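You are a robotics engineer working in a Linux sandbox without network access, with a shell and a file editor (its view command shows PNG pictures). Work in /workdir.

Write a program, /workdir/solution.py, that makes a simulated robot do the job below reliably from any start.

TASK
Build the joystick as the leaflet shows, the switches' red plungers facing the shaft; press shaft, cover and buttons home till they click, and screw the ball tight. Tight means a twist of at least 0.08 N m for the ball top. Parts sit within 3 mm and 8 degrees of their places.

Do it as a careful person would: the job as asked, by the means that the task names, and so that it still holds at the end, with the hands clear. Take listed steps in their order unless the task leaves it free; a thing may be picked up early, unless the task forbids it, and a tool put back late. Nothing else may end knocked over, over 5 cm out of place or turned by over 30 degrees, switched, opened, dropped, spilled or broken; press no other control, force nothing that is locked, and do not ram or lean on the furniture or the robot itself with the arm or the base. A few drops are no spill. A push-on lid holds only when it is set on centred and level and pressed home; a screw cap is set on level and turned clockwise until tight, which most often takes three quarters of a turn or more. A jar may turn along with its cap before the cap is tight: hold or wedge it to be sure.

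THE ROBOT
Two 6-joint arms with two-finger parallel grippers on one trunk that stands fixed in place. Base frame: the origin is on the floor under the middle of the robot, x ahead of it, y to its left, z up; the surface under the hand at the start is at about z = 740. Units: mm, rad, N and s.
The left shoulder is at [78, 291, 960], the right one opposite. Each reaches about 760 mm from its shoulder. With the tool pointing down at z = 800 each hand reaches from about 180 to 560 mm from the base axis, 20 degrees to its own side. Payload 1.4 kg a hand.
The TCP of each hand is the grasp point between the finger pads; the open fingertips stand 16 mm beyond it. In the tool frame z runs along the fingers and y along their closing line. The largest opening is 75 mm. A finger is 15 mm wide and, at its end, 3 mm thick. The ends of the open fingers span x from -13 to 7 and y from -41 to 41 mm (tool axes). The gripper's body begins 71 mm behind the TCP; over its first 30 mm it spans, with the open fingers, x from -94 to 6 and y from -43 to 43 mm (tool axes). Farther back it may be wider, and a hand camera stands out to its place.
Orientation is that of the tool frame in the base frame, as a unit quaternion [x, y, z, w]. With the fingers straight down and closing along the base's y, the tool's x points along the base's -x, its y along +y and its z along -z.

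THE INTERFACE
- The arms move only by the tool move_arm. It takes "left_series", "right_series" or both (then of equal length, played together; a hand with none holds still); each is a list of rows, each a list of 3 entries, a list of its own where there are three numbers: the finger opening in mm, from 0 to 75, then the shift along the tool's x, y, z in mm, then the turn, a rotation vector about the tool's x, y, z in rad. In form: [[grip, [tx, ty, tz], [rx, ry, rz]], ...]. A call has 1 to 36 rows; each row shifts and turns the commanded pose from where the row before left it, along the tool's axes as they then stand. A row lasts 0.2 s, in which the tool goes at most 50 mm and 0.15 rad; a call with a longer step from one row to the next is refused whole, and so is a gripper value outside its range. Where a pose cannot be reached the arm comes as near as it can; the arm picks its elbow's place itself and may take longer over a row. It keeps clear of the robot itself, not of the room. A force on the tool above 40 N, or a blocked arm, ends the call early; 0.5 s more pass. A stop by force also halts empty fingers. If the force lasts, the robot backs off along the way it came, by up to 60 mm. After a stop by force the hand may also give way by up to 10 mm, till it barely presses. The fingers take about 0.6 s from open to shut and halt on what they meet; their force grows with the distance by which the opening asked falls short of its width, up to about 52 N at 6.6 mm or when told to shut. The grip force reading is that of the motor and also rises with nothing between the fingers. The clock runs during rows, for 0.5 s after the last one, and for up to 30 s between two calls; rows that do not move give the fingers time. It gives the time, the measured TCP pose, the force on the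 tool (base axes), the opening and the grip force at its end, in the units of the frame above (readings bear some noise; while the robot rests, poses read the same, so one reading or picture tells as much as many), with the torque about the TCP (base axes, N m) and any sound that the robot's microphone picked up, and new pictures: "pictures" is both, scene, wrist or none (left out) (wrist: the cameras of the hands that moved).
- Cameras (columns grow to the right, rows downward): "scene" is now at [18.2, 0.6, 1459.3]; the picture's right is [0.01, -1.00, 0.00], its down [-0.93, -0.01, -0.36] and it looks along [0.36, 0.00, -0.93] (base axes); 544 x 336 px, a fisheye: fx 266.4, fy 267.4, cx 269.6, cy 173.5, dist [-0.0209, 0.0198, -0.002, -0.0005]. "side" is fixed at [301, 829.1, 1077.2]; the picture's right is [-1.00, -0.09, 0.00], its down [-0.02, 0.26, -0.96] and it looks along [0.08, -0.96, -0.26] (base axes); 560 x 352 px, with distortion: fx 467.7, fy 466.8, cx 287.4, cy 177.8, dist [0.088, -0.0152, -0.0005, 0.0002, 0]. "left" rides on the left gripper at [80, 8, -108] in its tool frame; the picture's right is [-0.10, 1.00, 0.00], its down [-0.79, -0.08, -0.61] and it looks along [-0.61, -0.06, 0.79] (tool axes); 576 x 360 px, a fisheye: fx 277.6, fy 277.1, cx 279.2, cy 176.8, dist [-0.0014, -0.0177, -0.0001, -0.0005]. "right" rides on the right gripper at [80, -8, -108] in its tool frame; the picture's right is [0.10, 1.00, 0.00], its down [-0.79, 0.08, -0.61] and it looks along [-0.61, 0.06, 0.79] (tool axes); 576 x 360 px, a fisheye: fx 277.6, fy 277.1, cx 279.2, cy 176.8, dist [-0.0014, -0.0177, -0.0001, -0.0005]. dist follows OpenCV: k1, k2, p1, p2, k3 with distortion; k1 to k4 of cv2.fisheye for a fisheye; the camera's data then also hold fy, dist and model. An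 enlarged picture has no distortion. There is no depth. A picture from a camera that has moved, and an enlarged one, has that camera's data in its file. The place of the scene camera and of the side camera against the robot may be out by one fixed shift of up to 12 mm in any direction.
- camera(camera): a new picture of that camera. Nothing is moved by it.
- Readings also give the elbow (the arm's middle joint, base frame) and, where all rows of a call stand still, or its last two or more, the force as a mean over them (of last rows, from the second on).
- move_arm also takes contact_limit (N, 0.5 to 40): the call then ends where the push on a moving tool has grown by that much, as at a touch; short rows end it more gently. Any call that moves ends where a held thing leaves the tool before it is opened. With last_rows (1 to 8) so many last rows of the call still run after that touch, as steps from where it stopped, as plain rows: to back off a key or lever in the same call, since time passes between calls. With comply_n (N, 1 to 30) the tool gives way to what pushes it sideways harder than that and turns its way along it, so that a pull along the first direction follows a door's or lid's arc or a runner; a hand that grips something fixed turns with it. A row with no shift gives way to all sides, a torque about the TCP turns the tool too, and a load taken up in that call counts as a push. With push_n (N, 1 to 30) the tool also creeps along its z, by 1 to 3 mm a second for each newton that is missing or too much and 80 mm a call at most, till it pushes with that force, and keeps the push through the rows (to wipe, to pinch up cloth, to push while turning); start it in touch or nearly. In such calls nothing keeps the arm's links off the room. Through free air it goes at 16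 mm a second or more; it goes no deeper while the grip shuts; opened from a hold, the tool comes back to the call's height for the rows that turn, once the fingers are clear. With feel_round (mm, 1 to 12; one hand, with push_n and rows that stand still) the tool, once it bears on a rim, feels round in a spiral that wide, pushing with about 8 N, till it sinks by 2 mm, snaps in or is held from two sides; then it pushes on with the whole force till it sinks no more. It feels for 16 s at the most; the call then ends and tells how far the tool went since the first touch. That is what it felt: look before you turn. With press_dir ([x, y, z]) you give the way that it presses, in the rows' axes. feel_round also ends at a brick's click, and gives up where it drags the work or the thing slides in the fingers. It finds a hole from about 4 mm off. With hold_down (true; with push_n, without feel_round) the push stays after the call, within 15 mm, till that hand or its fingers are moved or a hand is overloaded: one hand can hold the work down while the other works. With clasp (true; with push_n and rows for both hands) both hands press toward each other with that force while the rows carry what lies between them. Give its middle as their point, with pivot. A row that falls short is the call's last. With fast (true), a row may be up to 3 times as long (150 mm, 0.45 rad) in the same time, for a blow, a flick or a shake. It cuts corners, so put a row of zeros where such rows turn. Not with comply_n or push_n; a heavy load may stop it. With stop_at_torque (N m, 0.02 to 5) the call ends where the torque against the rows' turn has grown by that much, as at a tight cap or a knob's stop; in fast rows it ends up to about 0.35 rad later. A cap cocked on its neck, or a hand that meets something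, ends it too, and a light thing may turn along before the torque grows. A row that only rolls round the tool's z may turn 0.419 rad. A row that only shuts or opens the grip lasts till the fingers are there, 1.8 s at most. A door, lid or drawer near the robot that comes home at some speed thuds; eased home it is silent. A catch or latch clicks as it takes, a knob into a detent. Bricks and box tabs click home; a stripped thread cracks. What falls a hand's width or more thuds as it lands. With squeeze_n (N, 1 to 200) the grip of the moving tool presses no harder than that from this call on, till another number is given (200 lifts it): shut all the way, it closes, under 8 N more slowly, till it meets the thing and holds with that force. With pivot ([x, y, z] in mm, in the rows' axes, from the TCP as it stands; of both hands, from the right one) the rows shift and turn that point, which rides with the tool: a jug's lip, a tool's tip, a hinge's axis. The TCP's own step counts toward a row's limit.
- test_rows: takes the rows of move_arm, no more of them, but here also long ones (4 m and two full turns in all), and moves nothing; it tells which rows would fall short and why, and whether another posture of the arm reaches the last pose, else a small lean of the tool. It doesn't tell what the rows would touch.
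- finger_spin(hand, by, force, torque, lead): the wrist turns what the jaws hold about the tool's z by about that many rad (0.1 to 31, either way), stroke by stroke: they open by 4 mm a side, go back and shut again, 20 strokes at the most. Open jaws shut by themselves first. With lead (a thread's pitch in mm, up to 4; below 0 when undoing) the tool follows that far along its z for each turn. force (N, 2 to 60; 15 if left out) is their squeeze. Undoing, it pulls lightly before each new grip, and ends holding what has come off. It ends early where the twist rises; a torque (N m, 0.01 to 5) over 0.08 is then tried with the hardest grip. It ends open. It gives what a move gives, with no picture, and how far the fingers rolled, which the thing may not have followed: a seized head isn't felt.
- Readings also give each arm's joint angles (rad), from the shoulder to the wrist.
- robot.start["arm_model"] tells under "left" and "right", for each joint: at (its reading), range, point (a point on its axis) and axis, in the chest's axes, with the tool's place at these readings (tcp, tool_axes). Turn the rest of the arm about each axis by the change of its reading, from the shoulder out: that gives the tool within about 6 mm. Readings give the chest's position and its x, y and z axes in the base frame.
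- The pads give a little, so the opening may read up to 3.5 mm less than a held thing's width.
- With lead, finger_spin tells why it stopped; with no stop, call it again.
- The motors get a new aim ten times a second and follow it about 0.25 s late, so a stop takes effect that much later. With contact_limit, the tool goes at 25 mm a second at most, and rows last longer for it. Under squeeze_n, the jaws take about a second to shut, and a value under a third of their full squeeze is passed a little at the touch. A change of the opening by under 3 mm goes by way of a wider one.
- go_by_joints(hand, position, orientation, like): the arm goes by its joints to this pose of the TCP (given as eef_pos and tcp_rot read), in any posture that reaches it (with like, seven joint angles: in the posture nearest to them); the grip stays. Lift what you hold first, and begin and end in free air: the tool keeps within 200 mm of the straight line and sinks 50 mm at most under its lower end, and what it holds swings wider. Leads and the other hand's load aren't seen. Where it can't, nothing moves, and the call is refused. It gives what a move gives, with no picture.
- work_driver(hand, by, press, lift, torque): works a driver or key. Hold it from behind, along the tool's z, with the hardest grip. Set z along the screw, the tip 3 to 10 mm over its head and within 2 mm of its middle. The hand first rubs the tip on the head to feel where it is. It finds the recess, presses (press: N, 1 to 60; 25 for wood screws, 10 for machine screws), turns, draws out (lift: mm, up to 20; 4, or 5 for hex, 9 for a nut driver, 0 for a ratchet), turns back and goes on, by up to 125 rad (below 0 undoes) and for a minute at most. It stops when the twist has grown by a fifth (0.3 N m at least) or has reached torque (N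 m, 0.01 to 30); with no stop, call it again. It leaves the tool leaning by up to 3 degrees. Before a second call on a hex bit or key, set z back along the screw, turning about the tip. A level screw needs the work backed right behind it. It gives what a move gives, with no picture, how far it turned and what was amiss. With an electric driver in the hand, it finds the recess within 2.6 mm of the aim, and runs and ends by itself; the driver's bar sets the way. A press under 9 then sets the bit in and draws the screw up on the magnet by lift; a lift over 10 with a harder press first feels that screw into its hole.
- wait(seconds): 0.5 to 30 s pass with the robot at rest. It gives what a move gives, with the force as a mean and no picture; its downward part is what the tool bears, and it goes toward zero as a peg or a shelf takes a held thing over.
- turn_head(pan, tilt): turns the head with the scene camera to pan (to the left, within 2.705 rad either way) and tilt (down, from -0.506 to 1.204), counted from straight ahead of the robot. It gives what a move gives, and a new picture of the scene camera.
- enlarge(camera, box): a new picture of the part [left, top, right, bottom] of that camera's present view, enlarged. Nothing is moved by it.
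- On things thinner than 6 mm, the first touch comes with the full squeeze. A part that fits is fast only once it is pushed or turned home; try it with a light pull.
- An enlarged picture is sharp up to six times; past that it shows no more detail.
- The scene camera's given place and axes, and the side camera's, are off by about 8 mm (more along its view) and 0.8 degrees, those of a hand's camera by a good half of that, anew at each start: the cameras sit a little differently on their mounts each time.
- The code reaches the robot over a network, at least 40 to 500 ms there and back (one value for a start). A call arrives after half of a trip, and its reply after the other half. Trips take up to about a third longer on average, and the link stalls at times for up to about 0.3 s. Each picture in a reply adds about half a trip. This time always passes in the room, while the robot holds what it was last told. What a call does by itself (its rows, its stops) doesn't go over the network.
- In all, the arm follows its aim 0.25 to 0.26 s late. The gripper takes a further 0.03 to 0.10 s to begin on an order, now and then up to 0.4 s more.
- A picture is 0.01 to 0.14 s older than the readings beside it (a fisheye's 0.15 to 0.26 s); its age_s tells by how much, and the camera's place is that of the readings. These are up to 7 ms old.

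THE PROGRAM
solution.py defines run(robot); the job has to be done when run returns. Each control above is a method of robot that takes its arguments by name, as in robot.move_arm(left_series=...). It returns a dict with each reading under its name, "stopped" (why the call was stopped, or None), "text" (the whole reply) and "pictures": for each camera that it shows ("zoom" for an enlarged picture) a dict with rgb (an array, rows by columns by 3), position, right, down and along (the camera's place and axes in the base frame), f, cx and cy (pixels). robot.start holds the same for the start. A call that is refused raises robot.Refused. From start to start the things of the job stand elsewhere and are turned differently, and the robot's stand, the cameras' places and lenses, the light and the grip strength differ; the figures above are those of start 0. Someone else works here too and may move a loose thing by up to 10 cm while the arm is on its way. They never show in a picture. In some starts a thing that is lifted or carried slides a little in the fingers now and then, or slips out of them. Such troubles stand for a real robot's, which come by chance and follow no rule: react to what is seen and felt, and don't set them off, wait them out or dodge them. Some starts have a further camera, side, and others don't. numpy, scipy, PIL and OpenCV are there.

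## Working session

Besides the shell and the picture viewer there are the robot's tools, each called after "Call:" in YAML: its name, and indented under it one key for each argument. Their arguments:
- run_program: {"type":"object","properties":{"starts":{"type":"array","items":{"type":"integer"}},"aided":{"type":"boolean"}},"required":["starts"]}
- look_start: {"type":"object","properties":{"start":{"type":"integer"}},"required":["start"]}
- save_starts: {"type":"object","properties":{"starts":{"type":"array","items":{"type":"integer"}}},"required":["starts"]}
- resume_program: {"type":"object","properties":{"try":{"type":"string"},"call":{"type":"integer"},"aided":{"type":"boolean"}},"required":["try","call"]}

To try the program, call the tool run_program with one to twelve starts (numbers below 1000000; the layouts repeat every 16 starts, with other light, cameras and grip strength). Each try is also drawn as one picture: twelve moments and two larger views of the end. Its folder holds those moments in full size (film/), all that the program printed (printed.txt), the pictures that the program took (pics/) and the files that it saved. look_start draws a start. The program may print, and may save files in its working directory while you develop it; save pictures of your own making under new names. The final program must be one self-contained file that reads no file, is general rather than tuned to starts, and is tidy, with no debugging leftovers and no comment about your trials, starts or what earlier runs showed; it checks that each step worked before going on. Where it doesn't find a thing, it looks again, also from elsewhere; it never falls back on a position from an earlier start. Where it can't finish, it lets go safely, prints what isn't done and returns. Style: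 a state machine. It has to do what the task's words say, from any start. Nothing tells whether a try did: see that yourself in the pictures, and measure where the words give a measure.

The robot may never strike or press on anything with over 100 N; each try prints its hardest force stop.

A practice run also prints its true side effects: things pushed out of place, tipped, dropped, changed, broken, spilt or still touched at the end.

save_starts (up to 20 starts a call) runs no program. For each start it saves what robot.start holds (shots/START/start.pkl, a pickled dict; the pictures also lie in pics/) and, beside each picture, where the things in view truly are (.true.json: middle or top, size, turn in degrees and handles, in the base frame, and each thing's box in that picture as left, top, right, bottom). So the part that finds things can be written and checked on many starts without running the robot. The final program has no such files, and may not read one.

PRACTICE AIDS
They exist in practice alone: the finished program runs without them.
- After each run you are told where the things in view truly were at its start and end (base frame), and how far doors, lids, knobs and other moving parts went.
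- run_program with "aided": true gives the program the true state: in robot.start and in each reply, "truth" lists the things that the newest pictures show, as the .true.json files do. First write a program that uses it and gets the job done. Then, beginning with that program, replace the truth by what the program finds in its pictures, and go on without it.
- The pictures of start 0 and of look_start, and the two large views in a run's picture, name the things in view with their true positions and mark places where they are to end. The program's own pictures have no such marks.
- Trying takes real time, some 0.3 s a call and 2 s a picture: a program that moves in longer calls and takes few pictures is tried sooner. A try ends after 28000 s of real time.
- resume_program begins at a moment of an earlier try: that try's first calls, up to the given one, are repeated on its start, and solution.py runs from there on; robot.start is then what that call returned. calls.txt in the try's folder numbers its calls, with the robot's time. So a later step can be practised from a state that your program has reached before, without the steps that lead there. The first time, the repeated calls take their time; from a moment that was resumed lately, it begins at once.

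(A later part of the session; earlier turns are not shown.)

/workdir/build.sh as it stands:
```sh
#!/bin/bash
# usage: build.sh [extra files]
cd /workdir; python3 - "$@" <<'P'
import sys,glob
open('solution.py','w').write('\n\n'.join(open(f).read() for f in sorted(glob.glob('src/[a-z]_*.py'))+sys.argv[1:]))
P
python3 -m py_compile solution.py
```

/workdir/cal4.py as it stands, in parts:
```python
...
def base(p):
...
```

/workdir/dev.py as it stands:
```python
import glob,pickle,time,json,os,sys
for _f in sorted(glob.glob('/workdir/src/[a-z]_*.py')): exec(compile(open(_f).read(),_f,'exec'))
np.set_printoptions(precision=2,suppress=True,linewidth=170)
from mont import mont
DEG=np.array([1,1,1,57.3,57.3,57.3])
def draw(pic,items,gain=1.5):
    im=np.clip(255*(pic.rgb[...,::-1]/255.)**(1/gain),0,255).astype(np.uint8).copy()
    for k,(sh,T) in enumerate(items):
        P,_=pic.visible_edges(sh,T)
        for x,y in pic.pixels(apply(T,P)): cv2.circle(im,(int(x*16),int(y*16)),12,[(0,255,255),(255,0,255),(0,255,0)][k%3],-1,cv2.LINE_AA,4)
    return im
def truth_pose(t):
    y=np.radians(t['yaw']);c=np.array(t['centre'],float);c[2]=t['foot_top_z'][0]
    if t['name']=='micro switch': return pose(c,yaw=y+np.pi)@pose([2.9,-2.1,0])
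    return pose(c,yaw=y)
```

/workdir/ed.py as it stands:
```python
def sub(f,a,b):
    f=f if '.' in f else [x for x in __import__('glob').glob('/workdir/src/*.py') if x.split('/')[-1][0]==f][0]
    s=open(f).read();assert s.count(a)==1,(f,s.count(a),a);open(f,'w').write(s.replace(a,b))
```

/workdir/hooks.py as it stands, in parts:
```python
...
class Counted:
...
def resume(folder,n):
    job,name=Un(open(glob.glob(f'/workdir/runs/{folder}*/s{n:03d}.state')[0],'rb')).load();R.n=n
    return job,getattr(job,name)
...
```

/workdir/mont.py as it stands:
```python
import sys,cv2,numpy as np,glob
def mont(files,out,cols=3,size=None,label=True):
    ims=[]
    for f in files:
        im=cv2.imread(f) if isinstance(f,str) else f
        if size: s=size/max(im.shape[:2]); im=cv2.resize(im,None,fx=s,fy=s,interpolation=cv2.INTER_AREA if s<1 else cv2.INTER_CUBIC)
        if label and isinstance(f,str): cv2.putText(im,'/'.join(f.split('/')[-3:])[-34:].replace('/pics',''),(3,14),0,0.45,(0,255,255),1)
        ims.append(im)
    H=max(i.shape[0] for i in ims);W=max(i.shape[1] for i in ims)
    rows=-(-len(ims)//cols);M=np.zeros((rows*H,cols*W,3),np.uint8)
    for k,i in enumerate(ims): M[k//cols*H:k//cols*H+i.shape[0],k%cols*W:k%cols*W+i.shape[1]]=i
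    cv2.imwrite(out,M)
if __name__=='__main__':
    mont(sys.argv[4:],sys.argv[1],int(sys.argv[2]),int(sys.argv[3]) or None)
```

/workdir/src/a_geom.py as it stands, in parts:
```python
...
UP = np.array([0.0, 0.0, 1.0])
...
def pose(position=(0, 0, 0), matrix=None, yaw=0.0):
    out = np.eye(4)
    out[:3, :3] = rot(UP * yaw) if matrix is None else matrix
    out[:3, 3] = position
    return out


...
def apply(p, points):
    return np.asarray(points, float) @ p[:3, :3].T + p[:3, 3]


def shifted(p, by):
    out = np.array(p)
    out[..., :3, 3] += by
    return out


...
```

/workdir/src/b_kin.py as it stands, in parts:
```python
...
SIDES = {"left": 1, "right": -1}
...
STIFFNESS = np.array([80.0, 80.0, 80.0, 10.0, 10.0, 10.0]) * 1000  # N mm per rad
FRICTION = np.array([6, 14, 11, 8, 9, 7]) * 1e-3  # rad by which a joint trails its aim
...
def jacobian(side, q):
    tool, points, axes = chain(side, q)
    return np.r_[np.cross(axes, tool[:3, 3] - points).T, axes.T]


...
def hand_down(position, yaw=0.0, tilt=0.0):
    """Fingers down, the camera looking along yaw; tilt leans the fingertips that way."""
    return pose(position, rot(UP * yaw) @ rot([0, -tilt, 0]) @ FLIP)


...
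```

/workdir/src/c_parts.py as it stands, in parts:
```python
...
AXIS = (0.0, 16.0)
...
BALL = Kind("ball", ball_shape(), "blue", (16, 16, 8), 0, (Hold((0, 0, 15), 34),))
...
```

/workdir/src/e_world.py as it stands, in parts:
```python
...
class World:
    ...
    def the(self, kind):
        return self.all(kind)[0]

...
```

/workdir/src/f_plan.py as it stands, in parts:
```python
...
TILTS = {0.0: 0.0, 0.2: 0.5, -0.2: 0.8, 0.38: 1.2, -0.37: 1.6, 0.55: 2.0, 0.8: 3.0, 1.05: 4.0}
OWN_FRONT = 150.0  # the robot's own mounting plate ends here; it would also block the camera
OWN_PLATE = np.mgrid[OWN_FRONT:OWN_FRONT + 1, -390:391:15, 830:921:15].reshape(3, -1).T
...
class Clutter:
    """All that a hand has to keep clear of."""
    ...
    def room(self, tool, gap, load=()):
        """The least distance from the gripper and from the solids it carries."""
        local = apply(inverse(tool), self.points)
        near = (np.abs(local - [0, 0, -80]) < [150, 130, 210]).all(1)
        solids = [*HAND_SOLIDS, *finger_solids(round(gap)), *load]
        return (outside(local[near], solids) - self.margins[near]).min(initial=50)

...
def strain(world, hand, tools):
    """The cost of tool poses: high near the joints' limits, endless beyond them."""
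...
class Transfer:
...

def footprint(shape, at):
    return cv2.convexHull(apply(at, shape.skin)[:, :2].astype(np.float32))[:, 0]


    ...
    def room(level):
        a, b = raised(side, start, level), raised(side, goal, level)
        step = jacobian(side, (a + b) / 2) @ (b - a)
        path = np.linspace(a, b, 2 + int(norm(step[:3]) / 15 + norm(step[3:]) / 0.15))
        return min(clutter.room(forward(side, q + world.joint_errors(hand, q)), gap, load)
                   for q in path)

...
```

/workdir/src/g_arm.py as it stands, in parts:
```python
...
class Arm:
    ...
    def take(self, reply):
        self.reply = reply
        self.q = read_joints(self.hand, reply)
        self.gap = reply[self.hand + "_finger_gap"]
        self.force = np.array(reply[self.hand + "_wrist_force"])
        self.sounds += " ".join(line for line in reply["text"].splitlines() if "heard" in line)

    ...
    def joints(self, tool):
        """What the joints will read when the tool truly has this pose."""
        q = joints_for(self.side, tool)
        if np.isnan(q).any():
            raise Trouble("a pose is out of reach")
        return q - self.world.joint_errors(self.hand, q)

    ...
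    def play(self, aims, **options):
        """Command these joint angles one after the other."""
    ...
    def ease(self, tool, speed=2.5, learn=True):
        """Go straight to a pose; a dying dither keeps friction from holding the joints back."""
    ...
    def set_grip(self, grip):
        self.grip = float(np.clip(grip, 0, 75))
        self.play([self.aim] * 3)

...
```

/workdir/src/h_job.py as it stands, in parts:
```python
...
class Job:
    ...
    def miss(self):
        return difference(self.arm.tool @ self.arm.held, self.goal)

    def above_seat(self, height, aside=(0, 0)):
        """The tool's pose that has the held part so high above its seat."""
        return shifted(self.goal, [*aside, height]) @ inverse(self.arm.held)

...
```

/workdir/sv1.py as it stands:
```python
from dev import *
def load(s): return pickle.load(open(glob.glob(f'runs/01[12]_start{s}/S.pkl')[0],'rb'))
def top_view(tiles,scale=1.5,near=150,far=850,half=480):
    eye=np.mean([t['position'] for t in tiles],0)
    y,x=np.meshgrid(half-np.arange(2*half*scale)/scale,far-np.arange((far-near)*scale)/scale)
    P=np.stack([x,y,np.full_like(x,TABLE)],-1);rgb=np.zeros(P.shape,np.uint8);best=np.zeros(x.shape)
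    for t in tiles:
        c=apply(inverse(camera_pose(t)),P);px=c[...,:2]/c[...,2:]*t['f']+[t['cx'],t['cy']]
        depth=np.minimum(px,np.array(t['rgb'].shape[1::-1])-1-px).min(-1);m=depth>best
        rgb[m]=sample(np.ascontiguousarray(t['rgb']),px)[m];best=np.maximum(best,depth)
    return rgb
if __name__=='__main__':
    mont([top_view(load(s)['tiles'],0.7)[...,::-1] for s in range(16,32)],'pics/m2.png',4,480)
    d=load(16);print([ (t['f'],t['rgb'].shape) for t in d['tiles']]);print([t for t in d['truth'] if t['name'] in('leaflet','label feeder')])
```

Call:
resume_program:
  try: "023_start0"
  call: 292
  aided: true

```text
start 0: the program ran to its end; ended at 844 s after 68 calls; force stops 0; side effects: js ball is still touched; picture: runs/025_start0/film.png
truly, at the start (base frame, mm): joystick base middle [356.0, 22.0, 756.0], turned -113.0 degrees; micro switch middle [246.0, -57.0, 745.0], turned 68.0 degrees; micro switch middle [225.0, -131.0, 745.0], turned 61.0 degrees; micro switch middle [498.0, 88.0, 745.0], turned 84.0 degrees; micro switch middle [212.0, 12.0, 745.0], turned -93.0 degrees; actuator ring middle [476.0, -25.0, 746.0], turned -29.0 degrees; dust sleeve middle [334.0, -97.0, 756.0], turned -6.0 degrees; steel shaft middle [411.0, -91.0, 791.0], turned -89.0 degrees; joystick cover middle [430.0, 205.0, 764.0], turned 142.0 degrees; fire button middle [231.0, 74.0, 754.0], turned -118.0 degrees; fire button middle [248.0, 221.0, 754.0], turned -172.0 degrees; ball top middle [296.0, -184.0, 757.0], turned 57.0 degrees; parts holder middle [412.0, -118.0, 748.0], turned -89.0 degrees; address label middle [463.0, 385.0, 815.0], turned -90.0 degrees; label feeder middle [507.0, 385.0, 777.0], turned -90.0 degrees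; leaflet middle [657.0, 70.0, 873.0], turned -96.0 degrees
truly, at the end (base frame, mm): joystick base middle [356.0, 22.0, 756.0], turned -113.0 degrees; dust sleeve middle [370.0, 17.0, 817.0], turned 61.0 degrees; steel shaft middle [370.0, 16.0, 797.0], turned -113.0 degrees; joystick cover middle [356.0, 22.0, 777.0], turned -113.0 degrees; fire button middle [324.0, 60.0, 783.0], turned 144.0 degrees; fire button middle [303.0, 18.0, 794.0], turned -173.0 degrees; ball top middle [370.0, 16.0, 855.0], turned -168.0 degrees; parts holder middle [412.0, -118.0, 748.0], turned -89.0 degrees; brown mailer right inner wall middle [324.0, 506.0, 741.0], turned to 0.0 degrees (shut 90.0, open 0.0); brown mailer right wall top middle [324.0, 535.0, 741.0], turned to 0.0 degrees (shut 90.0, open 0.0); brown mailer right front ear middle [247.0, 573.0, 741.0], turned to -0.0 degrees (shut 90.0, open 0.0); brown mailer right outer wall middle [324.0, 565.0, 741.0], turned to -0.0 degrees (shut 90.0, open 0.0); address label middle [463.0, 385.0, 815.0], turned -90.0 degrees; leaflet middle [657.0, 70.0, 873.0], turned -96.0 degrees; brown mailer right back ear middle [400.0, 573.0, 741.0], turned to 0.0 degrees (shut 90.0, open 0.0); brown mailer front wall middle [246.0, 675.0, 741.0], turned to 0.0 degrees (shut 90.0, open 0.0)
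truly, parts that move: brown mailer right inner wall turns from 90 (shut) to 0 (open) degrees: 0 at the start, 0 to 0 on the way, 0 at the end; brown mailer right wall top turns from 90 (shut) to 0 (open) degrees: 0 at the start, 0 to 0 on the way, 0 at the end; brown mailer right front ear turns from 90 (shut) to 0 (open) degrees: -0 at the start, -0 to -0 on the way, -0 at the end; brown mailer right outer wall turns from 90 (shut) to 0 (open) degrees: -0 at the start, -0 to -0 on the way, -0 at the end; brown mailer right back ear turns from 90 (shut) to 0 (open) degrees: 0 at the start, 0 to 0 on the way, 0 at the end; brown mailer front wall turns from 90 (shut) to 0 (open) degrees: 0 at the start, 0 to 0 on the way, 0 at the end
0), ([370.0, 16.0, 856.0], 87.0, 0)]
2 2.0 -0.52 [-1.2 -0.8 -0.1] [6.  4.2 3. ] [0.36, -0.01, 0.07] 33.5 [  -20.    -18.5    -8.5  4400.2 -4730.5  -756.8] [ -2.9 -13.3  37.3 -39.4 -15.8 -10.9] [([356.0, 22.0, 757.0], -113.0, 0), ([371.0, 16.0, 856.0], 59.0, 0)]
2 2.5 -0.98 [-1.1 -0.4 -0.4] [5.3 4.  3.2] [0.35, -0.16, 0.07] 33.5 [  -14.6   -12.5    -6.2  2987.8 -3506.2  -910.2] [ -2.4 -12.1  33.8 -28.  -23.4 -16.7] [([356.0, 23.0, 757.0], -113.0, 0), ([371.0, 17.0, 856.0], 30.0, 0)]
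2 3.0 -1.47 [-0.7  0.4 -0.4] [4.2 3.3 2.8] [0.34, -0.19, 0.04] 33.5 [  -14.1   -11.6    -5.8  2843.9 -3390.   -960. ] [ -1.6 -13.   36.9 -19.6 -22.  -14.3] [([356.0, 23.0, 757.0], -113.0, 0), ([371.0, 17.0, 856.0], 2.0, 1)]
open 1.34 [0.9 0.3 0.2] [ 0.4  0.7 -0.4] [0.01, 0.03, 0.0] 50.1 [  -2.5   -2.9   -1.   704.1 -631.6  144.2] [  0.2 -15.1  18.6 -15.6   1.5  -0.4] [([356.0, 23.0, 756.0], -113.0, 0), ([371.0, 16.0, 856.0], 2.0, 0)]
3 0.5 0.86 [-0.6 -2.1 -0.9] [-6.3 -7.5  2.4] [0.02, -0.05, 0.06] 32.9 [    6.7     7.7    -2.4 -1795.3  1591.1  -416.2] [ -1.1  16.9  16.2 -25.7  10.6  -6.4] [([356.0, 22.0, 756.0], -113.0, 0), ([370.0, 16.0, 856.0], -26.0, 0)]
3 1.0 0.39 [-0.8 -1.9 -1.1] [-9.4 -9.3  2.2] [0.25, -0.3, 0.08] 32.9 [  -3.4   -4.    -5.8  918.5 -882.6  -11.9] [ -2.1   8.2  29.6 -40.6   4.9  -7.1] [([356.0, 22.0, 757.0], -113.0, 0), ([371.0, 16.0, 856.0], -54.0, 0)]
3 1.5 -0.07 [-1.2 -1.6 -1. ] [0.2 0.2 1.6] [0.09, 0.03, 0.06] 32.9 [  -11.2   -11.8    -7.7  2772.5 -2678.1  -142. ] [ -3.8  -0.8  35.7 -44.9  -1.3  -6.4] [([356.0, 22.0, 756.0], -113.0, 0), ([370.0, 16.0, 856.0], -83.0, 0)]
3 2.0 -0.52 [-1.5 -1.2 -1.2] [3.9 4.7 3.7] [0.15, 0.0, 0.01] 32.9 [  -21.1   -19.9    -9.8  4773.3 -4977.2  -770.9] [ -4.2 -11.9  45.7 -50.2 -11.3 -11.9] [([356.0, 22.0, 756.0], -113.0, 0), ([370.0, 16.0, 855.0], -111.0, 0)]
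3 2.5 -0.98 [-1.7 -0.7 -1.6] [4.8 4.9 4.2] [0.24, -0.07, 0.09] 32.9 [  -17.8   -15.9    -8.2  3893.1 -4268.5 -1033.3] [ -4.3 -12.3  45.3 -42.5 -18.3 -14.8] [([356.0, 22.0, 756.0], -113.0, 0), ([371.0, 16.0, 855.0], -140.0, 0)]
3 3.0 -1.46 [-1.2  0.3 -1.7] [4.4 3.3 3. ] [0.4, -0.23, 0.08] 32.9 [  -13.7   -11.2    -6.5  2790.9 -3315.6  -959.5] [ -1.4 -10.8  43.  -28.  -22.  -18.5] [([356.0, 23.0, 757.0], -113.0, 0), ([371.0, 16.0, 855.0], -168.0, 0)]
open 1.34 [ 1.4 -0.2 -1.2] [-0.1 -0.5 -0.1] [-0.01, -0.04, 0.04] 49.9 [  -1.5   -1.6   -0.5  392.9 -352.7   74.3] [  1.  -15.3  19.3 -15.3   4.6  -2.4] [([356.0, 22.0, 756.0], -113.0, 0), ([370.0, 16.0, 855.0], -168.0, 0)]
```

```bash
cd /workdir && sed 's/\[ *-\?[0-9.]* *-\?[0-9.]* *-\?[0-9.]* *-\?[0-9.]* *-\?[0-9.]* *-\?[0-9.]* *\] \[ /[/' runs/025_start0/printed.txt | cut -c1-220 | head -17
```

```text
0 0.5 0.86 [-0.1 -1.8  7.2] [-5.2 -5.6  2.3] [0.05, 0.07, 0.07] 32.5 [-2.5  27.8   2.2 -13.6  12.5  -5.6] [([356.0, 22.0, 756.0], -113.0, 0), ([371.0, 16.0, 857.0], 126.0, 0)]
0 1.0 0.39 [-0.2 -1.8  7.3] [-5.8 -5.7  1.9] [0.03, 0.02, 0.05] 32.5 [-3.   27.5   2.3 -18.6   6.3  -5.1] [([356.0, 22.0, 756.0], -113.0, 0), ([371.0, 16.0, 857.0], 98.0, 0)]
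0 1.5 -0.07 [-0.6 -1.3  7.3] [-0.1 -1.2  2.8] [0.17, 0.11, 0.06] 32.5 [-4.4  14.7  14.8 -27.5  -0.9  -2.5] [([356.0, 22.0, 756.0], -113.0, 0), ([371.0, 16.0, 857.0], 69.0, 0)]
0 2.0 -0.52 [-0.7 -0.9  7. ] [7.4 6.5 5.5] [0.03, 0.03, 0.08] 32.5 [-3.5   1.7  27.9 -34.8 -12.3  -5.1] [([356.0, 22.0, 756.0], -113.0, 0), ([371.0, 16.0, 857.0], 40.0, 0)]
0 2.5 -0.99 [-0.6 -0.7  6.4] [5.  4.8 4.4] [-0.02, 0.01, 0.05] 32.5 [-2.7   2.   25.5 -25.4 -19.7  -4.9] [([356.0, 22.0, 756.0], -113.0, 0), ([371.0, 16.0, 857.0], 12.0, 0)]
0 3.0 -1.47 [-1.2  0.   6.3] [7.2 5.1 4.9] [0.05, 0.02, 0.07] 32.5 [-2.5   5.9  19.5 -10.9 -20.8  -6.6] [([356.0, 22.0, 756.0], -113.0, 0), ([371.0, 16.0, 857.0], -17.0, 0)]
open 1.33 [-0.6 -1.   5. ] [-0.8 -1.6  0. ] [0.01, 0.0, -0.01] 49.9 [0.3 -7.6  5.1 -9.1 -1.5  5.4] [([356.0, 22.0, 756.0], -113.0, 0), ([371.0, 16.0, 857.0], -17.0, 0)]
1 0.5 0.86 [-0.2 -1.1  4.1] [-5.6 -4.8  1.2] [0.02, 0.0, 0.04] 33.1 [-2.1  15.5  15.5 -22.9   8.8  -6.3] [([356.0, 23.0, 756.0], -113.0, 0), ([371.0, 16.0, 857.0], -45.0, 0)]
1 1.0 0.39 [-0.  -0.9  3.8] [-8.7 -8.3  1.2] [-0.01, -0.05, 0.04] 33.1 [-1.2  13.7  17.1 -26.9   0.3  -3.7] [([356.0, 23.0, 756.0], -113.0, 0), ([371.0, 16.0, 857.0], -74.0, 0)]
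1 1.5 -0.06 [-0.2 -0.4  3.9] [3.  2.1 3.1] [0.21, 0.05, 0.07] 33.1 [-3.7   4.1  24.2 -30.9  -5.5  -9.2] [([356.0, 23.0, 756.0], -113.0, 0), ([371.0, 16.0, 856.0], -102.0, 0)]
1 2.0 -0.52 [-0.1 -0.5  3.5] [3.2 2.7 4.6] [0.18, 0.03, 0.09] 33.1 [-2.1  -6.1  31.6 -34.2 -15.4  -9.6] [([356.0, 23.0, 756.0], -113.0, 0), ([371.0, 16.0, 856.0], -131.0, 0)]
1 2.5 -0.98 [0.6 -0.3  3.7] [0.26, -0.04, 0.07] 33.1 [  -10.1    -9.1    -5.3  2172.1 -2418.3  -648.3] [ -3.9  -2.2  24.2 -22.1 -19.3 -10.5] [([356.0, 23.0, 756.0], -113.0, 0), ([371.0, 17.0, 856.0], -160.0, 0)]
1 3.0 -1.46 [-0.2 -0.2  3.2] [3.6 1.7 3.2] [0.33, -0.16, 0.09] 33.1 [-2.7  -4.9  30.3 -16.6 -15.8 -15.3] [([356.0, 23.0, 757.0], -113.0, 0), ([371.0, 17.0, 856.0], 172.0, 0)]
open 1.34 [2.8  2.8 -0.2] [-0.03, 0.04, 0.02] 49.9 [  -3.2   -3.9   -0.7  924.2 -788.   204.5] [  0.  -16.4  14.  -10.2   0.4   2.8] [([356.0, 23.0, 756.0], -113.0, 0), ([371.0, 16.0, 856.0], 172.0, 0)]
2 0.5 0.86 [-0.5 -1.7  0.5] [-0.3 -0.6  2.4] [-0.03, 0.05, 0.08] 33.5 [-1.2  12.3  14.7 -21.6   8.5  -7.3] [([356.0, 22.0, 756.0], -113.0, 0), ([370.0, 16.0, 856.0], 144.0, 0)]
2 1.0 0.39 [0.  -0.2  2.7] [0.01, 0.05, 0.07] 33.5 [   1.5    1.4   -3.4 -347.   298.5 -136.3] [ -1.9   9.9  17.2 -27.7   1.2  -5.8] [([356.0, 22.0, 756.0], -113.0, 0), ([370.0, 16.0, 856.0], 116.0, 0)]
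2 1.5 -0.06 [-1.1 -1.3  0.1] [-0.1 -0.5  1.2] [0.2, 0.13, 0.07] 33.5 [-3.5  -1.7  26.6 -34.5  -4.3  -6.3] [([356.0, 22.0, 756.0], -113.0, 0), ([370.0, 16.0, 856.0], 87.0, 0)]
```

```bash
cd /workdir && cat > go.py <<'E'
def run(robot):
    global R
    R=Counted(robot);job,st=resume('023',290);R.n=292
    arm=job.arm;arm.take(robot.start)
    t0=job.above_seat(8);arm.aim=arm.joints(job.above_seat(7))+arm.droop-2.5*jacobian(arm.side,arm.q)[2]/STIFFNESS
    ax=job.goal[:3,3]
    def at(a,dz=0): return shifted(pose(ax)@pose(yaw=-a)@pose(-ax)@t0,UP*dz)
    def show(tag):
        view=arm.view(apply(arm.tool,arm.held[:3,3]),60)
        print(tag,job.miss()[:3],arm.force,arm.reply[arm.hand+'_torque'],arm.gap,round((arm.aim-arm.q)[5]*1e3),[(t['centre'],t['yaw'],t['tilt']) for t in R.truth if t['name'] in('ball top','joystick base')],flush=True)
    def arc(a,b,dz,force):
        n=math.ceil(abs(b-a)/0.12)
        qs=np.array([arm.joints(at(x,dz)) for x in np.linspace(a,b,n+1)])
        d=np.gradient(qs,axis=0)
        arm.play([q+arm.droop+np.clip(e/0.003,-1,1)*FRICTION*0.7-force*jacobian(arm.side,q)[2]/STIFFNESS for q,e in zip(qs[1:],d[1:])])
    dz=0;high=0
    for k in range(20):
        for a in np.arange(6)*0.5:
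            arc(a,a+0.5,dz,2)
            hi=arm.reply[arm.hand+'_torque'][2]>0.14
            if hi or a==2.5: show(f'{k} {a+.5}')
            high+=hi
            b=[t for t in R.truth if t['name']=='joystick base']
            if b and abs(b[0]['yaw']+113)>20 or high>4: arm.set_grip(50);show('end');return
        dz-=0.48
        arm.set_grip(50);arc(3,0,dz,0);arm.ease(at(0,dz));arm.set_grip(0)
E
./build.sh hooks.py go.py
```

```text
(no output)
```

Call:
resume_program:
  try: "023_start0"
  call: 292
  aided: true

```text
start 0: the program ran to its end; ended at 1016 s after 141 calls; force stops 0; side effects: none; picture: runs/026_start0/film.png
truly, at the start (base frame, mm): joystick base middle [356.0, 22.0, 756.0], turned -113.0 degrees; micro switch middle [246.0, -57.0, 745.0], turned 68.0 degrees; micro switch middle [225.0, -131.0, 745.0], turned 61.0 degrees; micro switch middle [498.0, 88.0, 745.0], turned 84.0 degrees; micro switch middle [212.0, 12.0, 745.0], turned -93.0 degrees; actuator ring middle [476.0, -25.0, 746.0], turned -29.0 degrees; dust sleeve middle [334.0, -97.0, 756.0], turned -6.0 degrees; steel shaft middle [411.0, -91.0, 791.0], turned -89.0 degrees; joystick cover middle [430.0, 205.0, 764.0], turned 142.0 degrees; fire button middle [231.0, 74.0, 754.0], turned -118.0 degrees; fire button middle [248.0, 221.0, 754.0], turned -172.0 degrees; ball top middle [296.0, -184.0, 757.0], turned 57.0 degrees; parts holder middle [412.0, -118.0, 748.0], turned -89.0 degrees; address label middle [463.0, 385.0, 815.0], turned -90.0 degrees; label feeder middle [507.0, 385.0, 777.0], turned -90.0 degrees; leaflet middle [657.0, 70.0, 873.0], turned -96.0 degrees
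truly, at the end (base frame, mm): joystick base middle [358.0, 33.0, 756.0], turned -142.0 degrees; dust sleeve middle [368.0, 20.0, 817.0], turned 32.0 degrees; steel shaft middle [368.0, 20.0, 797.0], turned -142.0 degrees; joystick cover middle [358.0, 33.0, 777.0], turned -143.0 degrees; fire button middle [349.0, 81.0, 783.0], turned 115.0 degrees; fire button middle [310.0, 55.0, 794.0], turned 157.0 degrees; ball top middle [368.0, 20.0, 851.0], turned 125.0 degrees; parts holder middle [412.0, -118.0, 748.0], turned -89.0 degrees; brown mailer right inner wall middle [324.0, 506.0, 741.0], turned to 0.0 degrees (shut 90.0, open 0.0); brown mailer right wall top middle [324.0, 535.0, 741.0], turned to 0.0 degrees (shut 90.0, open 0.0); brown mailer right front ear middle [247.0, 573.0, 741.0], turned to -0.0 degrees (shut 90.0, open 0.0); brown mailer right outer wall middle [324.0, 565.0, 741.0], turned to -0.0 degrees (shut 90.0, open 0.0); address label middle [463.0, 385.0, 815.0], turned -90.0 degrees; leaflet middle [657.0, 70.0, 873.0], turned -96.0 degrees; brown mailer right back ear middle [400.0, 573.0, 741.0], turned to 0.0 degrees (shut 90.0, open 0.0); brown mailer front wall middle [246.0, 675.0, 741.0], turned to 0.0 degrees (shut 90.0, open 0.0)
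truly, parts that move: brown mailer right inner wall turns from 90 (shut) to 0 (open) degrees: 0 at the start, 0 to 0 on the way, 0 at the end; brown mailer right wall top turns from 90 (shut) to 0 (open) degrees: 0 at the start, 0 to 0 on the way, 0 at the end; brown mailer right front ear turns from 90 (shut) to 0 (open) degrees: -0 at the start, -0 to -0 on the way, -0 at the end; brown mailer right outer wall turns from 90 (shut) to 0 (open) degrees: -0 at the start, -0 to -0 on the way, -0 at the end; brown mailer right back ear turns from 90 (shut) to 0 (open) degrees: 0 at the start, 0 to 0 on the way, 0 at the end; brown mailer front wall turns from 90 (shut) to 0 (open) degrees: 0 at the start, 0 to 0 on the way, 0 at the end
0 3.0 [-0.5 -0.1  6.5] [4.2 2.9 2.7] [0.26, -0.34, 0.05] 32.5 -13 [([356.0, 23.0, 757.0], -113.0, 0), ([371.0, 17.0, 857.0], -16.0, 0)]
1 3.0 [-0.4  0.5  4.1] [3.9 4.1 1.3] [0.23, -0.33, 0.05] 33.3 -17 [([356.0, 23.0, 757.0], -113.0, 0), ([371.0, 17.0, 856.0], 173.0, 0)]
2 3.0 [-0.9  0.5  5.6] [4.4 2.6 2.3] [0.32, -0.15, 0.06] 33.5 -13 [([356.0, 23.0, 757.0], -113.0, 0), ([371.0, 17.0, 856.0], 2.0, 0)]
3 3.0 [-0.9 -0.2  6.1] [0.2 0.9 1.4] [0.26, -0.12, 0.01] 32.8 -17 [([356.0, 23.0, 757.0], -113.0, 0), ([371.0, 17.0, 855.0], -168.0, 0)]
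4 3.0 [-0.3  0.2  3.3] [ 6.5  4.5 -0.2] [0.2, -0.09, 0.04] 32.7 -14 [([356.0, 23.0, 757.0], -113.0, 0), ([371.0, 17.0, 855.0], 21.0, 0)]
5 3.0 [-1.8  0.4  4.3] [-3.6 -2.3  0.4] [0.13, 0.01, 0.05] 33.7 -15 [([356.0, 23.0, 756.0], -113.0, 0), ([371.0, 16.0, 854.0], -150.0, 0)]
6 3.0 [-1.1  0.4  4.6] [2.7 3.7 2.5] [0.26, -0.26, 0.07] 32.9 -26 [([356.0, 23.0, 757.0], -113.0, 0), ([371.0, 17.0, 854.0], 40.0, 0)]
7 3.0 [-0.6  0.3  2.6] [3.7 2.3 1.8] [0.3, -0.16, 0.03] 32.3 -26 [([356.0, 23.0, 757.0], -113.0, 0), ([371.0, 17.0, 853.0], -131.0, 0)]
8 3.0 [-0.7  0.4  2.3] [4.9 3.7 2.1] [0.32, -0.1, 0.09] 33.4 -31 [([356.0, 23.0, 757.0], -113.0, 0), ([371.0, 17.0, 853.0], 58.0, 0)]
9 3.0 [-0.8  0.1  4.2] [6.6 5.4 2.8] [0.05, 0.09, 0.1] 33.1 -21 [([356.0, 23.0, 756.0], -113.0, 0), ([371.0, 17.0, 852.0], -114.0, 0)]
10 3.0 [0.  0.  1.3] [3.8 2.9 1.7] [0.31, -0.17, 0.09] 32.7 -33 [([356.0, 23.0, 757.0], -113.0, 0), ([371.0, 17.0, 852.0], 75.0, 1)]
11 3.0 [-0.5  0.7  1.8] [5.3 4.8 2.1] [0.22, -0.11, 0.06] 33.2 -32 [([356.0, 23.0, 757.0], -113.0, 0), ([371.0, 17.0, 852.0], -96.0, 0)]
12 2.0 [-0.5 -0.7  0.8] [5.4 3.7 2.9] [0.36, 0.01, 0.43] 33.2 -68 [([355.0, 23.0, 757.0], -114.0, 0), ([370.0, 16.0, 851.0], 153.0, 0)]
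12 2.5 [-2.6  2.8  0.4] [6.9 6.2 2.6] [0.01, 0.12, 0.59] 33.2 -70 [([358.0, 33.0, 756.0], -142.0, 0), ([368.0, 20.0, 851.0], 125.0, 0)]
end [-0.7  1.1 -2.7] [ 2.6  3.1 -0.6] [0.0, 0.08, 0.04] 50.4 -28 [([358.0, 33.0, 756.0], -142.0, 0), ([368.0, 20.0, 851.0], 125.0, 0)]
```

```bash
cd /workdir
for d in runs/011_* runs/012_start24 runs/012_start25 runs/02[2-6]*; do echo $d $(stat -c %y $d/solution.py | cut -c12-19) $(ls -tr $d | while read f; do stat -c %y $d/$f; done | sed -n '2p;$p' | cut -c12-19) $(tail -1 $d/calls.txt); done; nproc; ps aux --sort=-%cpu | head -5 | cut -c1-150
```

```text
runs/011_start16 18:17:44 00:00:00 18:18:28 15 18.9 s enlarge
runs/011_start17 18:17:04 00:00:00 18:17:48 15 11.7 s enlarge
runs/011_start18 18:17:03 00:00:00 18:17:50 15 14.3 s enlarge
runs/011_start19 18:17:04 00:00:00 18:17:48 15 10.7 s enlarge
runs/011_start20 18:17:46 00:00:00 18:18:27 15 17.3 s enlarge
runs/011_start21 18:17:04 00:00:00 18:17:48 15 11.8 s enlarge
runs/011_start22 18:17:45 00:00:00 18:18:22 15 12.6 s enlarge
runs/011_start23 18:17:46 00:00:00 18:18:28 15 16.2 s enlarge
runs/012_start24 18:19:35 00:00:00 18:20:09 15 11.1 s enlarge
runs/012_start25 18:19:38 00:00:00 18:20:16 15 13.8 s enlarge
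runs/022_start0 19:52:39 00:00:00 20:00:37 191 473.5 s enlarge
runs/023_start0 20:03:44 00:00:00 20:21:03 318 805.7 s enlarge
runs/024_start0 20:21:58 00:00:00 20:31:03 302 873.5 s enlarge
runs/025_start0 20:39:28 00:00:00 20:43:39 360 844.4 s move_arm
runs/026_start0 20:47:26 00:00:00 20:56:26 433 1016.0 s enlarge
2
USER       PID %CPU %MEM    VSZ   RSS TTY      STAT START   TIME COMMAND
agent     4113  0.6  0.0   5636  2988 ?        S    20:57   0:00 bash /dev/fd/3
root         1  0.2  0.2  62540 11268 ?        S<Ll 17:32   0:33 /process_api --firecracker-init --addr 0.0.0.0:2024 --max-ws-buffer-size 32768 --bloc
root      4098  0.1  0.0      0     0 ?        I    20:47   0:00 [kdamond.0]
```

```bash
cd /workdir && cat pl1.py; python3 - <<'P'
import re
L=[l.split() for l in open('runs/023_start0/calls.txt')]
t=0
for l in L[185:262]:
    print(l[0],l[3][:4],round(float(l[1])-t,1),end=' | ');t=float(l[1])
P
grep "^==" runs/023_start0/printed.txt | cut -c4- | tr '\n' ';'
```

```text
import sv1
from dev import *
exec(open('hooks.py').read().split('def checkpoint')[0].split('class Counted')[0])
NAMES={'joystick base':BASE,'micro switch':SWITCH,'actuator ring':RING,'dust sleeve':SLEEVE,'joystick cover':COVER,'fire button':BUTTON,'ball top':BALL,'parts holder':HOLDER,'leaflet':LEAFLET,'label feeder':FEEDER}
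def world_of(s):
    f=f'/tmp/w{s}.pkl'
    if not os.path.exists(f):
        d=sv1.load(s);w=World();w.the(SHAFT).sit(w.the(HOLDER),SHAFT_IN_HOLDER);Survey(w,top_view(d['tiles'])).run()
        e=np.mean([min([truth_pose(x) for x in d['truth'] if NAMES.get(x['name']) is t.kind],key=lambda T:norm(T[:3,3]-t.pose[:3,3]))[:2,3]-t.pose[:2,3] for t in w.standing() if t.kind.holds],0)
        pickle.dump(([None if t.pose is None else shifted(t.pose,[*e,0]) for t in w.things],w.bench+e.astype(np.float32),d['truth']),open(f,'wb'))
    P,b,tr=pickle.load(open(f,'rb'));w=World();w.the(SHAFT).sit(w.the(HOLDER),SHAFT_IN_HOLDER);w.bench=b
    for t,p in zip(w.things,P):
        if p is None: continue
        c=[truth_pose(x) for x in tr if NAMES.get(x['name']) is t.kind]
        t.pose=min(c,key=lambda T:norm(T[:3,3]-p[:3,3])) if c and t.kind is not LEAFLET else p
    return w
def tilt(p): return round(math.asin(np.clip(-p.grasp[2,0],-1,1)),2)
if __name__=='__main__':
  for s in map(int,sys.argv[1:]):
    w=world_of(s);base=w.the(BASE);t0=time.time();o=f'{s%16:2d}'
    for step in build_steps():
        seat=base.pose@shifted(step.seat,UP*step.drop);parts=[p for p in w.all(step.kind) if p.host is not base]
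        op=[(pl,p) for p in parts for pl in islice(Transfer(w,p,p.place,turned(step.kind,seat)).plans(),1)]
        if not op and step.kind is not SHAFT:
            op=[(pl,p) for p in parts[:1] for pl in islice(relay_plans(w,p,seat),1)]
            if op:
                pl,p=op[0];o+=f' [{pl.hand[0]}{tilt(pl)}';p.pose=pl.target;op=[(pl,p) for pl in islice(Transfer(w,p,p.place,turned(step.kind,seat)).plans(),1)]
        if not op: o+=f' {step.name[:2]}:NONE';parts[0].sit(base,step.seat);continue
        pl,p=min(op,key=lambda x:x[0].cost);o+=f' {step.name[:2]}:{pl.hand[0]}{tilt(pl) or ""}({pl.cost:.1f})';p.sit(base,step.seat)
    print(o,f'{time.time()-t0:.0f}s',flush=True)
186 move 462.7 | 187 enla 0.1 | 188 move 6.3 | 189 move 2.8 | 190 enla 0.1 | 191 move 5.7 | 192 enla 0.1 | 193 move 5.2 | 194 enla 0.1 | 195 move 5.6 | 196 move 2.4 | 197 move 2.8 | 198 move 2.4 | 199 enla 0.1 | 200 move 4.7 | 201 enla 0.1 | 202 move 3.5 | 203 move 3.0 | 204 enla 0.1 | 205 move 10.2 | 206 enla 0.1 | 207 move 3.3 | 208 enla 0.1 | 209 move 3.6 | 210 move 1.4 | 211 move 1.4 | 212 move 2.9 | 213 enla 0.1 | 214 move 5.7 | 215 enla 0.1 | 216 move 5.5 | 217 enla 0.1 | 218 move 5.9 | 219 enla 0.1 | 220 move 5.2 | 221 move 2.4 | 222 move 3.0 | 223 move 2.4 | 224 enla 0.1 | 225 move 5.4 | 226 enla 0.0 | 227 move 3.9 | 228 move 3.0 | 229 enla 0.1 | 230 move 9.5 | 231 enla 0.1 | 232 move 3.7 | 233 enla 0.1 | 234 move 3.9 | 235 move 1.4 | 236 move 1.4 | 237 move 5.0 | 238 enla 0.1 | 239 move 6.0 | 240 enla 0.1 | 241 move 5.5 | 242 enla 0.1 | 243 move 5.2 | 244 enla 0.1 | 245 move 5.5 | 246 move 2.4 | 247 move 3.0 | 248 move 2.4 | 249 enla 0.1 | 250 move 5.1 | 251 enla 0.1 | 252 move 4.3 | 253 move 3.0 | 254 enla 0.1 | 255 move 10.1 | 256 move 3.0 | 257 enla 0.1 | 258 move 3.8 | 259 enla 0.1 | 260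 move 4.9 | 261 move 2.8 | 262 move 1.3 | carry call 185 clock 0 real 296;align call 191 clock 478 real 339;insert call 194 clock 483 real 354;lower call 196 clock 491 real 368;press call 199 clock 496 real 388;release call 201 clock 501 real 403;check call 203 clock 508 real 414;choose call 204 clock 508 real 417;fetch call 204 clock 508 real 420;carry call 211 clock 528 real 445;align call 212 clock 531 real 450;insert call 219 clock 548 real 492;lower call 221 clock 556 real 502;press call 224 clock 561 real 517;release call 226 clock 567 real 536;check call 228 clock 574 real 547;choose call 229 clock 574 real 551;fetch call 229 clock 574 real 553;carry call 236 clock 594 real 579;align call 237 clock 599 real 588;insert call 244 clock 616 real 629;lower call 246 clock 624 real 642;press call 249 clock 629 real 662;release call 251 clock 634 real 681;check call 253 clock 642 real 693;choose call 254 clock 642 real 697;fetch call 254 clock 642 real 701;carry call 263 clock 670 real 734;align call 264 clock 674 real 741;insert call 269 clock 683 real 762;lower call 271 clock 690 real 771;release call 274 clock 697 real 793;check call 276 clock 706 real 806;choose call 277 clock 706 real 809;fetch call 277 clock 706 real 810;carry call 284 clock 723 real 824;align call 285 clock 728 real 828;insert call 290 clock 737 real 847;
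```

```bash
cd /workdir
python3 - <<'P'
from ed import sub
sub('f','''def footprint(shape, at):''','''def swung(tool, centre, angle):
    """The pose turned clockwise about the upright line through a point."""
    return pose(centre, yaw=-angle) @ pose(-centre) @ tool


def turning_room(world, hand, tool, centre, angles):
    """For each angle, whether the open hand can be swung so far round the ball."""
    tools = np.array([swung(tool, centre, angle) for angle in angles])
    clutter = Clutter(world, world.the(BALL))
    costs = np.max([strain(world, hand, shifted(tools, UP * up)) for up in (-7, 10)], 0)
    return [cost < np.inf and clutter.room(shifted(at, UP * -7), STROKE_GAP) > 4
            for cost, at in zip(costs, tools)]


def best_stroke(world, centre):
    """The hand, its first pose and the angle of the longest easy stroke round the ball."""
    angles, hold, options = np.arange(140) * math.pi / 35, BALL.holds[0], []
    for hand in SIDES:
        for tilt, cost in TILTS.items():
            tool = hand_down(centre, 0, tilt) @ pose(-hold.pad)
            run = 0
            for angle, free in zip(angles, 2 * turning_room(world, hand, tool, centre, angles[:70])):
                run = run + 1 if free else 0
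                span = (run - 1) * angles[1]
                used = min(span - 0.1 * span, 2.7)
                if used > 0.25:
                    first = swung(tool, centre, angle - (span + used) / 2)
                    options.append((used + 0.05 * span - 0.25 * cost, hand, first, used))
    return max(options, key=lambda option: option[0])[1:] if options else None


def footprint(shape, at):''')
sub('f','''OWN_FRONT = 150.0''','''STROKE_GAP = 48.0
OWN_FRONT = 150.0''')
sub('pl1.py','''    print(o,f''','''    h,t,a=best_stroke(w,apply(base.pose,[*AXIS,116]));o+=f' turn {h[0]} {-math.asin(t[2,0]):.2f} {a:.1f}'
    print(o,f''')
P
cat dev.py | head -20; export OMP_NUM_THREADS=1 OPENBLAS_NUM_THREADS=1; (python3 pl1.py 16 17 18 19 20 21 22 23 > /tmp/a.txt &  python3 pl1.py 24 25 26 27 28 29 30 31 > /tmp/b.txt; wait); cat /tmp/a.txt /tmp/b.txt
```

```text
import glob,pickle,time,json,os,sys
for _f in sorted(glob.glob('/workdir/src/[a-z]_*.py')): exec(compile(open(_f).read(),_f,'exec'))
np.set_printoptions(precision=2,suppress=True,linewidth=170)
from mont import mont
DEG=np.array([1,1,1,57.3,57.3,57.3])
def draw(pic,items,gain=1.5):
    im=np.clip(255*(pic.rgb[...,::-1]/255.)**(1/gain),0,255).astype(np.uint8).copy()
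    for k,(sh,T) in enumerate(items):
        P,_=pic.visible_edges(sh,T)
        for x,y in pic.pixels(apply(T,P)): cv2.circle(im,(int(x*16),int(y*16)),12,[(0,255,255),(255,0,255),(0,255,0)][k%3],-1,cv2.LINE_AA,4)
    return im
def truth_pose(t):
    y=np.radians(t['yaw']);c=np.array(t['centre'],float);c[2]=t['foot_top_z'][0]
    if t['name']=='micro switch': return pose(c,yaw=y+np.pi)@pose([2.9,-2.1,0])
    return pose(c,yaw=y)
 0 sw:r(1.9) sw:l(2.3) sw:r-0.37(5.7) sw:r-0.2(3.0) sh:r(0.9) ri:r(1.8) co:l(0.9) bu:l(1.2) bu:l(1.3) sl:r(0.8) ba:r(0.8) turn l -0.00 2.7 15s
 1 sw:l(2.1) sw:l(3.1) sw:r0.2(3.0) sw:NONE sh:l(0.8) ri:r(1.6) co:l(0.9) bu:l(1.2) bu:l(1.3) sl:r(1.4) ba:l(0.7) turn l -0.00 2.7 15s
 2 sw:r(2.1) sw:r(2.6) sw:r0.38(3.8) sw:r-0.2(4.2) sh:r(0.9) ri:r(1.3) [l-0.0 co:r(1.1) bu:r(2.0) bu:r0.55(3.8) sl:r(0.8) ba:r0.38(2.0) turn r -0.00 2.7 19s
 3 sw:l(2.4) sw:r(3.1) sw:NONE sw:NONE sh:r0.38(2.1) ri:l(1.5) co:l(1.1) bu:l(1.6) bu:r(1.7) sl:r0.38(1.9) ba:r0.55(3.3) turn l 0.20 2.7 13s
 4 sw:r0.2(2.4) sw:r0.2(2.6) sw:r0.2(3.0) [l0.38 sw:r(2.1) sh:r(1.2) ri:r(1.7) co:l-0.2(2.4) bu:r0.38(3.0) bu:r0.38(3.6) sl:r(1.0) ba:r(1.2) turn r 0.20 2.7 16s
 5 sw:r(1.8) sw:r(1.7) sw:r(2.2) sw:r(2.2) sh:r(0.7) ri:r(1.1) co:l(1.2) bu:r(1.4) bu:r(1.5) sl:r(0.6) ba:r(0.6) turn r -0.00 2.7 17s
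 6 sw:r(2.0) sw:r(2.0) sw:r0.2(2.7) sw:r0.2(2.5) sh:r0.2(1.6) ri:r(1.5) co:l0.2(1.6) bu:l(1.5) bu:l(1.6) sl:r(1.3) ba:r0.38(2.3) turn r 0.20 2.7 14s
 7 sw:l0.2(2.5) sw:r0.2(2.8) sw:r0.38(3.6) [l0.55 sw:l(2.2) sh:r0.38(2.2) ri:l(1.6) co:l(1.2) bu:l(1.5) bu:l(1.4) sl:l(1.2) ba:r0.55(2.9) turn l 0.20 2.7 14s
 8 sw:r(2.0) sw:r(2.1) sw:l0.2(3.0) sw:r0.55(4.9) sh:r(1.2) ri:r(2.0) co:l(1.1) bu:r(1.5) bu:l(1.5) sl:l(1.0) ba:l0.55(2.9) turn l 0.20 2.7 15s
 9 sw:l(1.9) sw:l0.38(3.6) sw:l(2.3) [r-0.0 sw:l(2.3) sh:l(1.2) ri:r0.38(3.3) co:l(1.0) bu:l(1.4) bu:l(1.5) sl:l(1.1) ba:l(1.0) turn l -0.00 2.7 17s
10 sw:l(2.1) sw:l0.2(2.6) sw:l0.2(3.1) sw:l0.2(3.4) sh:l0.38(2.1) ri:l0.55(3.9) co:l0.38(2.3) bu:l(1.7) bu:l0.55(3.8) sl:l(1.1) ba:l(1.4) turn l 0.20 2.7 12s
11 sw:l0.2(2.7) sw:r0.38(3.4) sw:l0.38(4.3) [r0.38 sw:l0.38(3.6) sh:r0.55(2.8) ri:l0.38(3.2) co:l-0.2(2.5) bu:l(1.5) bu:l(1.9) sl:l0.38(2.2) ba:r0.55(2.9) turn l 0.55 1.9 14s
12 sw:l0.38(3.0) sw:l0.38(3.3) sw:l(2.7) sw:l0.55(5.6) sh:l1.05(4.9) ri:l0.38(3.0) co:l-0.2(2.6) bu:l0.55(3.8) bu:l0.55(4.0) sl:l0.38(2.6) ba:l0.38(2.2) turn l 0.80 2.3 10s
13 sw:r(2.5) sw:l0.2(2.7) sw:r(2.6) [l0.2 sw:r(2.3) sh:r(1.0) ri:r(1.5) co:l(1.3) bu:r(1.3) bu:r(1.5) sl:r(1.0) ba:r0.38(2.0) turn r -0.00 2.7 18s
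14 sw:r(2.2) sw:r(1.8) sw:r-0.2(3.6) [r-0.2 sw:r(1.7) sh:r(1.0) ri:r(1.4) co:l(1.0) bu:l(1.6) bu:l(1.6) sl:l(0.9) ba:r0.38(1.9) turn r -0.00 2.7 15s
15 sw:r(1.9) sw:r(2.0) sw:r(2.0) sw:r(2.3) sh:r(0.9) ri:r-0.2(2.8) co:l(1.0) bu:r(1.2) bu:l(1.4) sl:r-0.2(2.2) ba:l(1.2) turn r -0.00 2.7 14s
```

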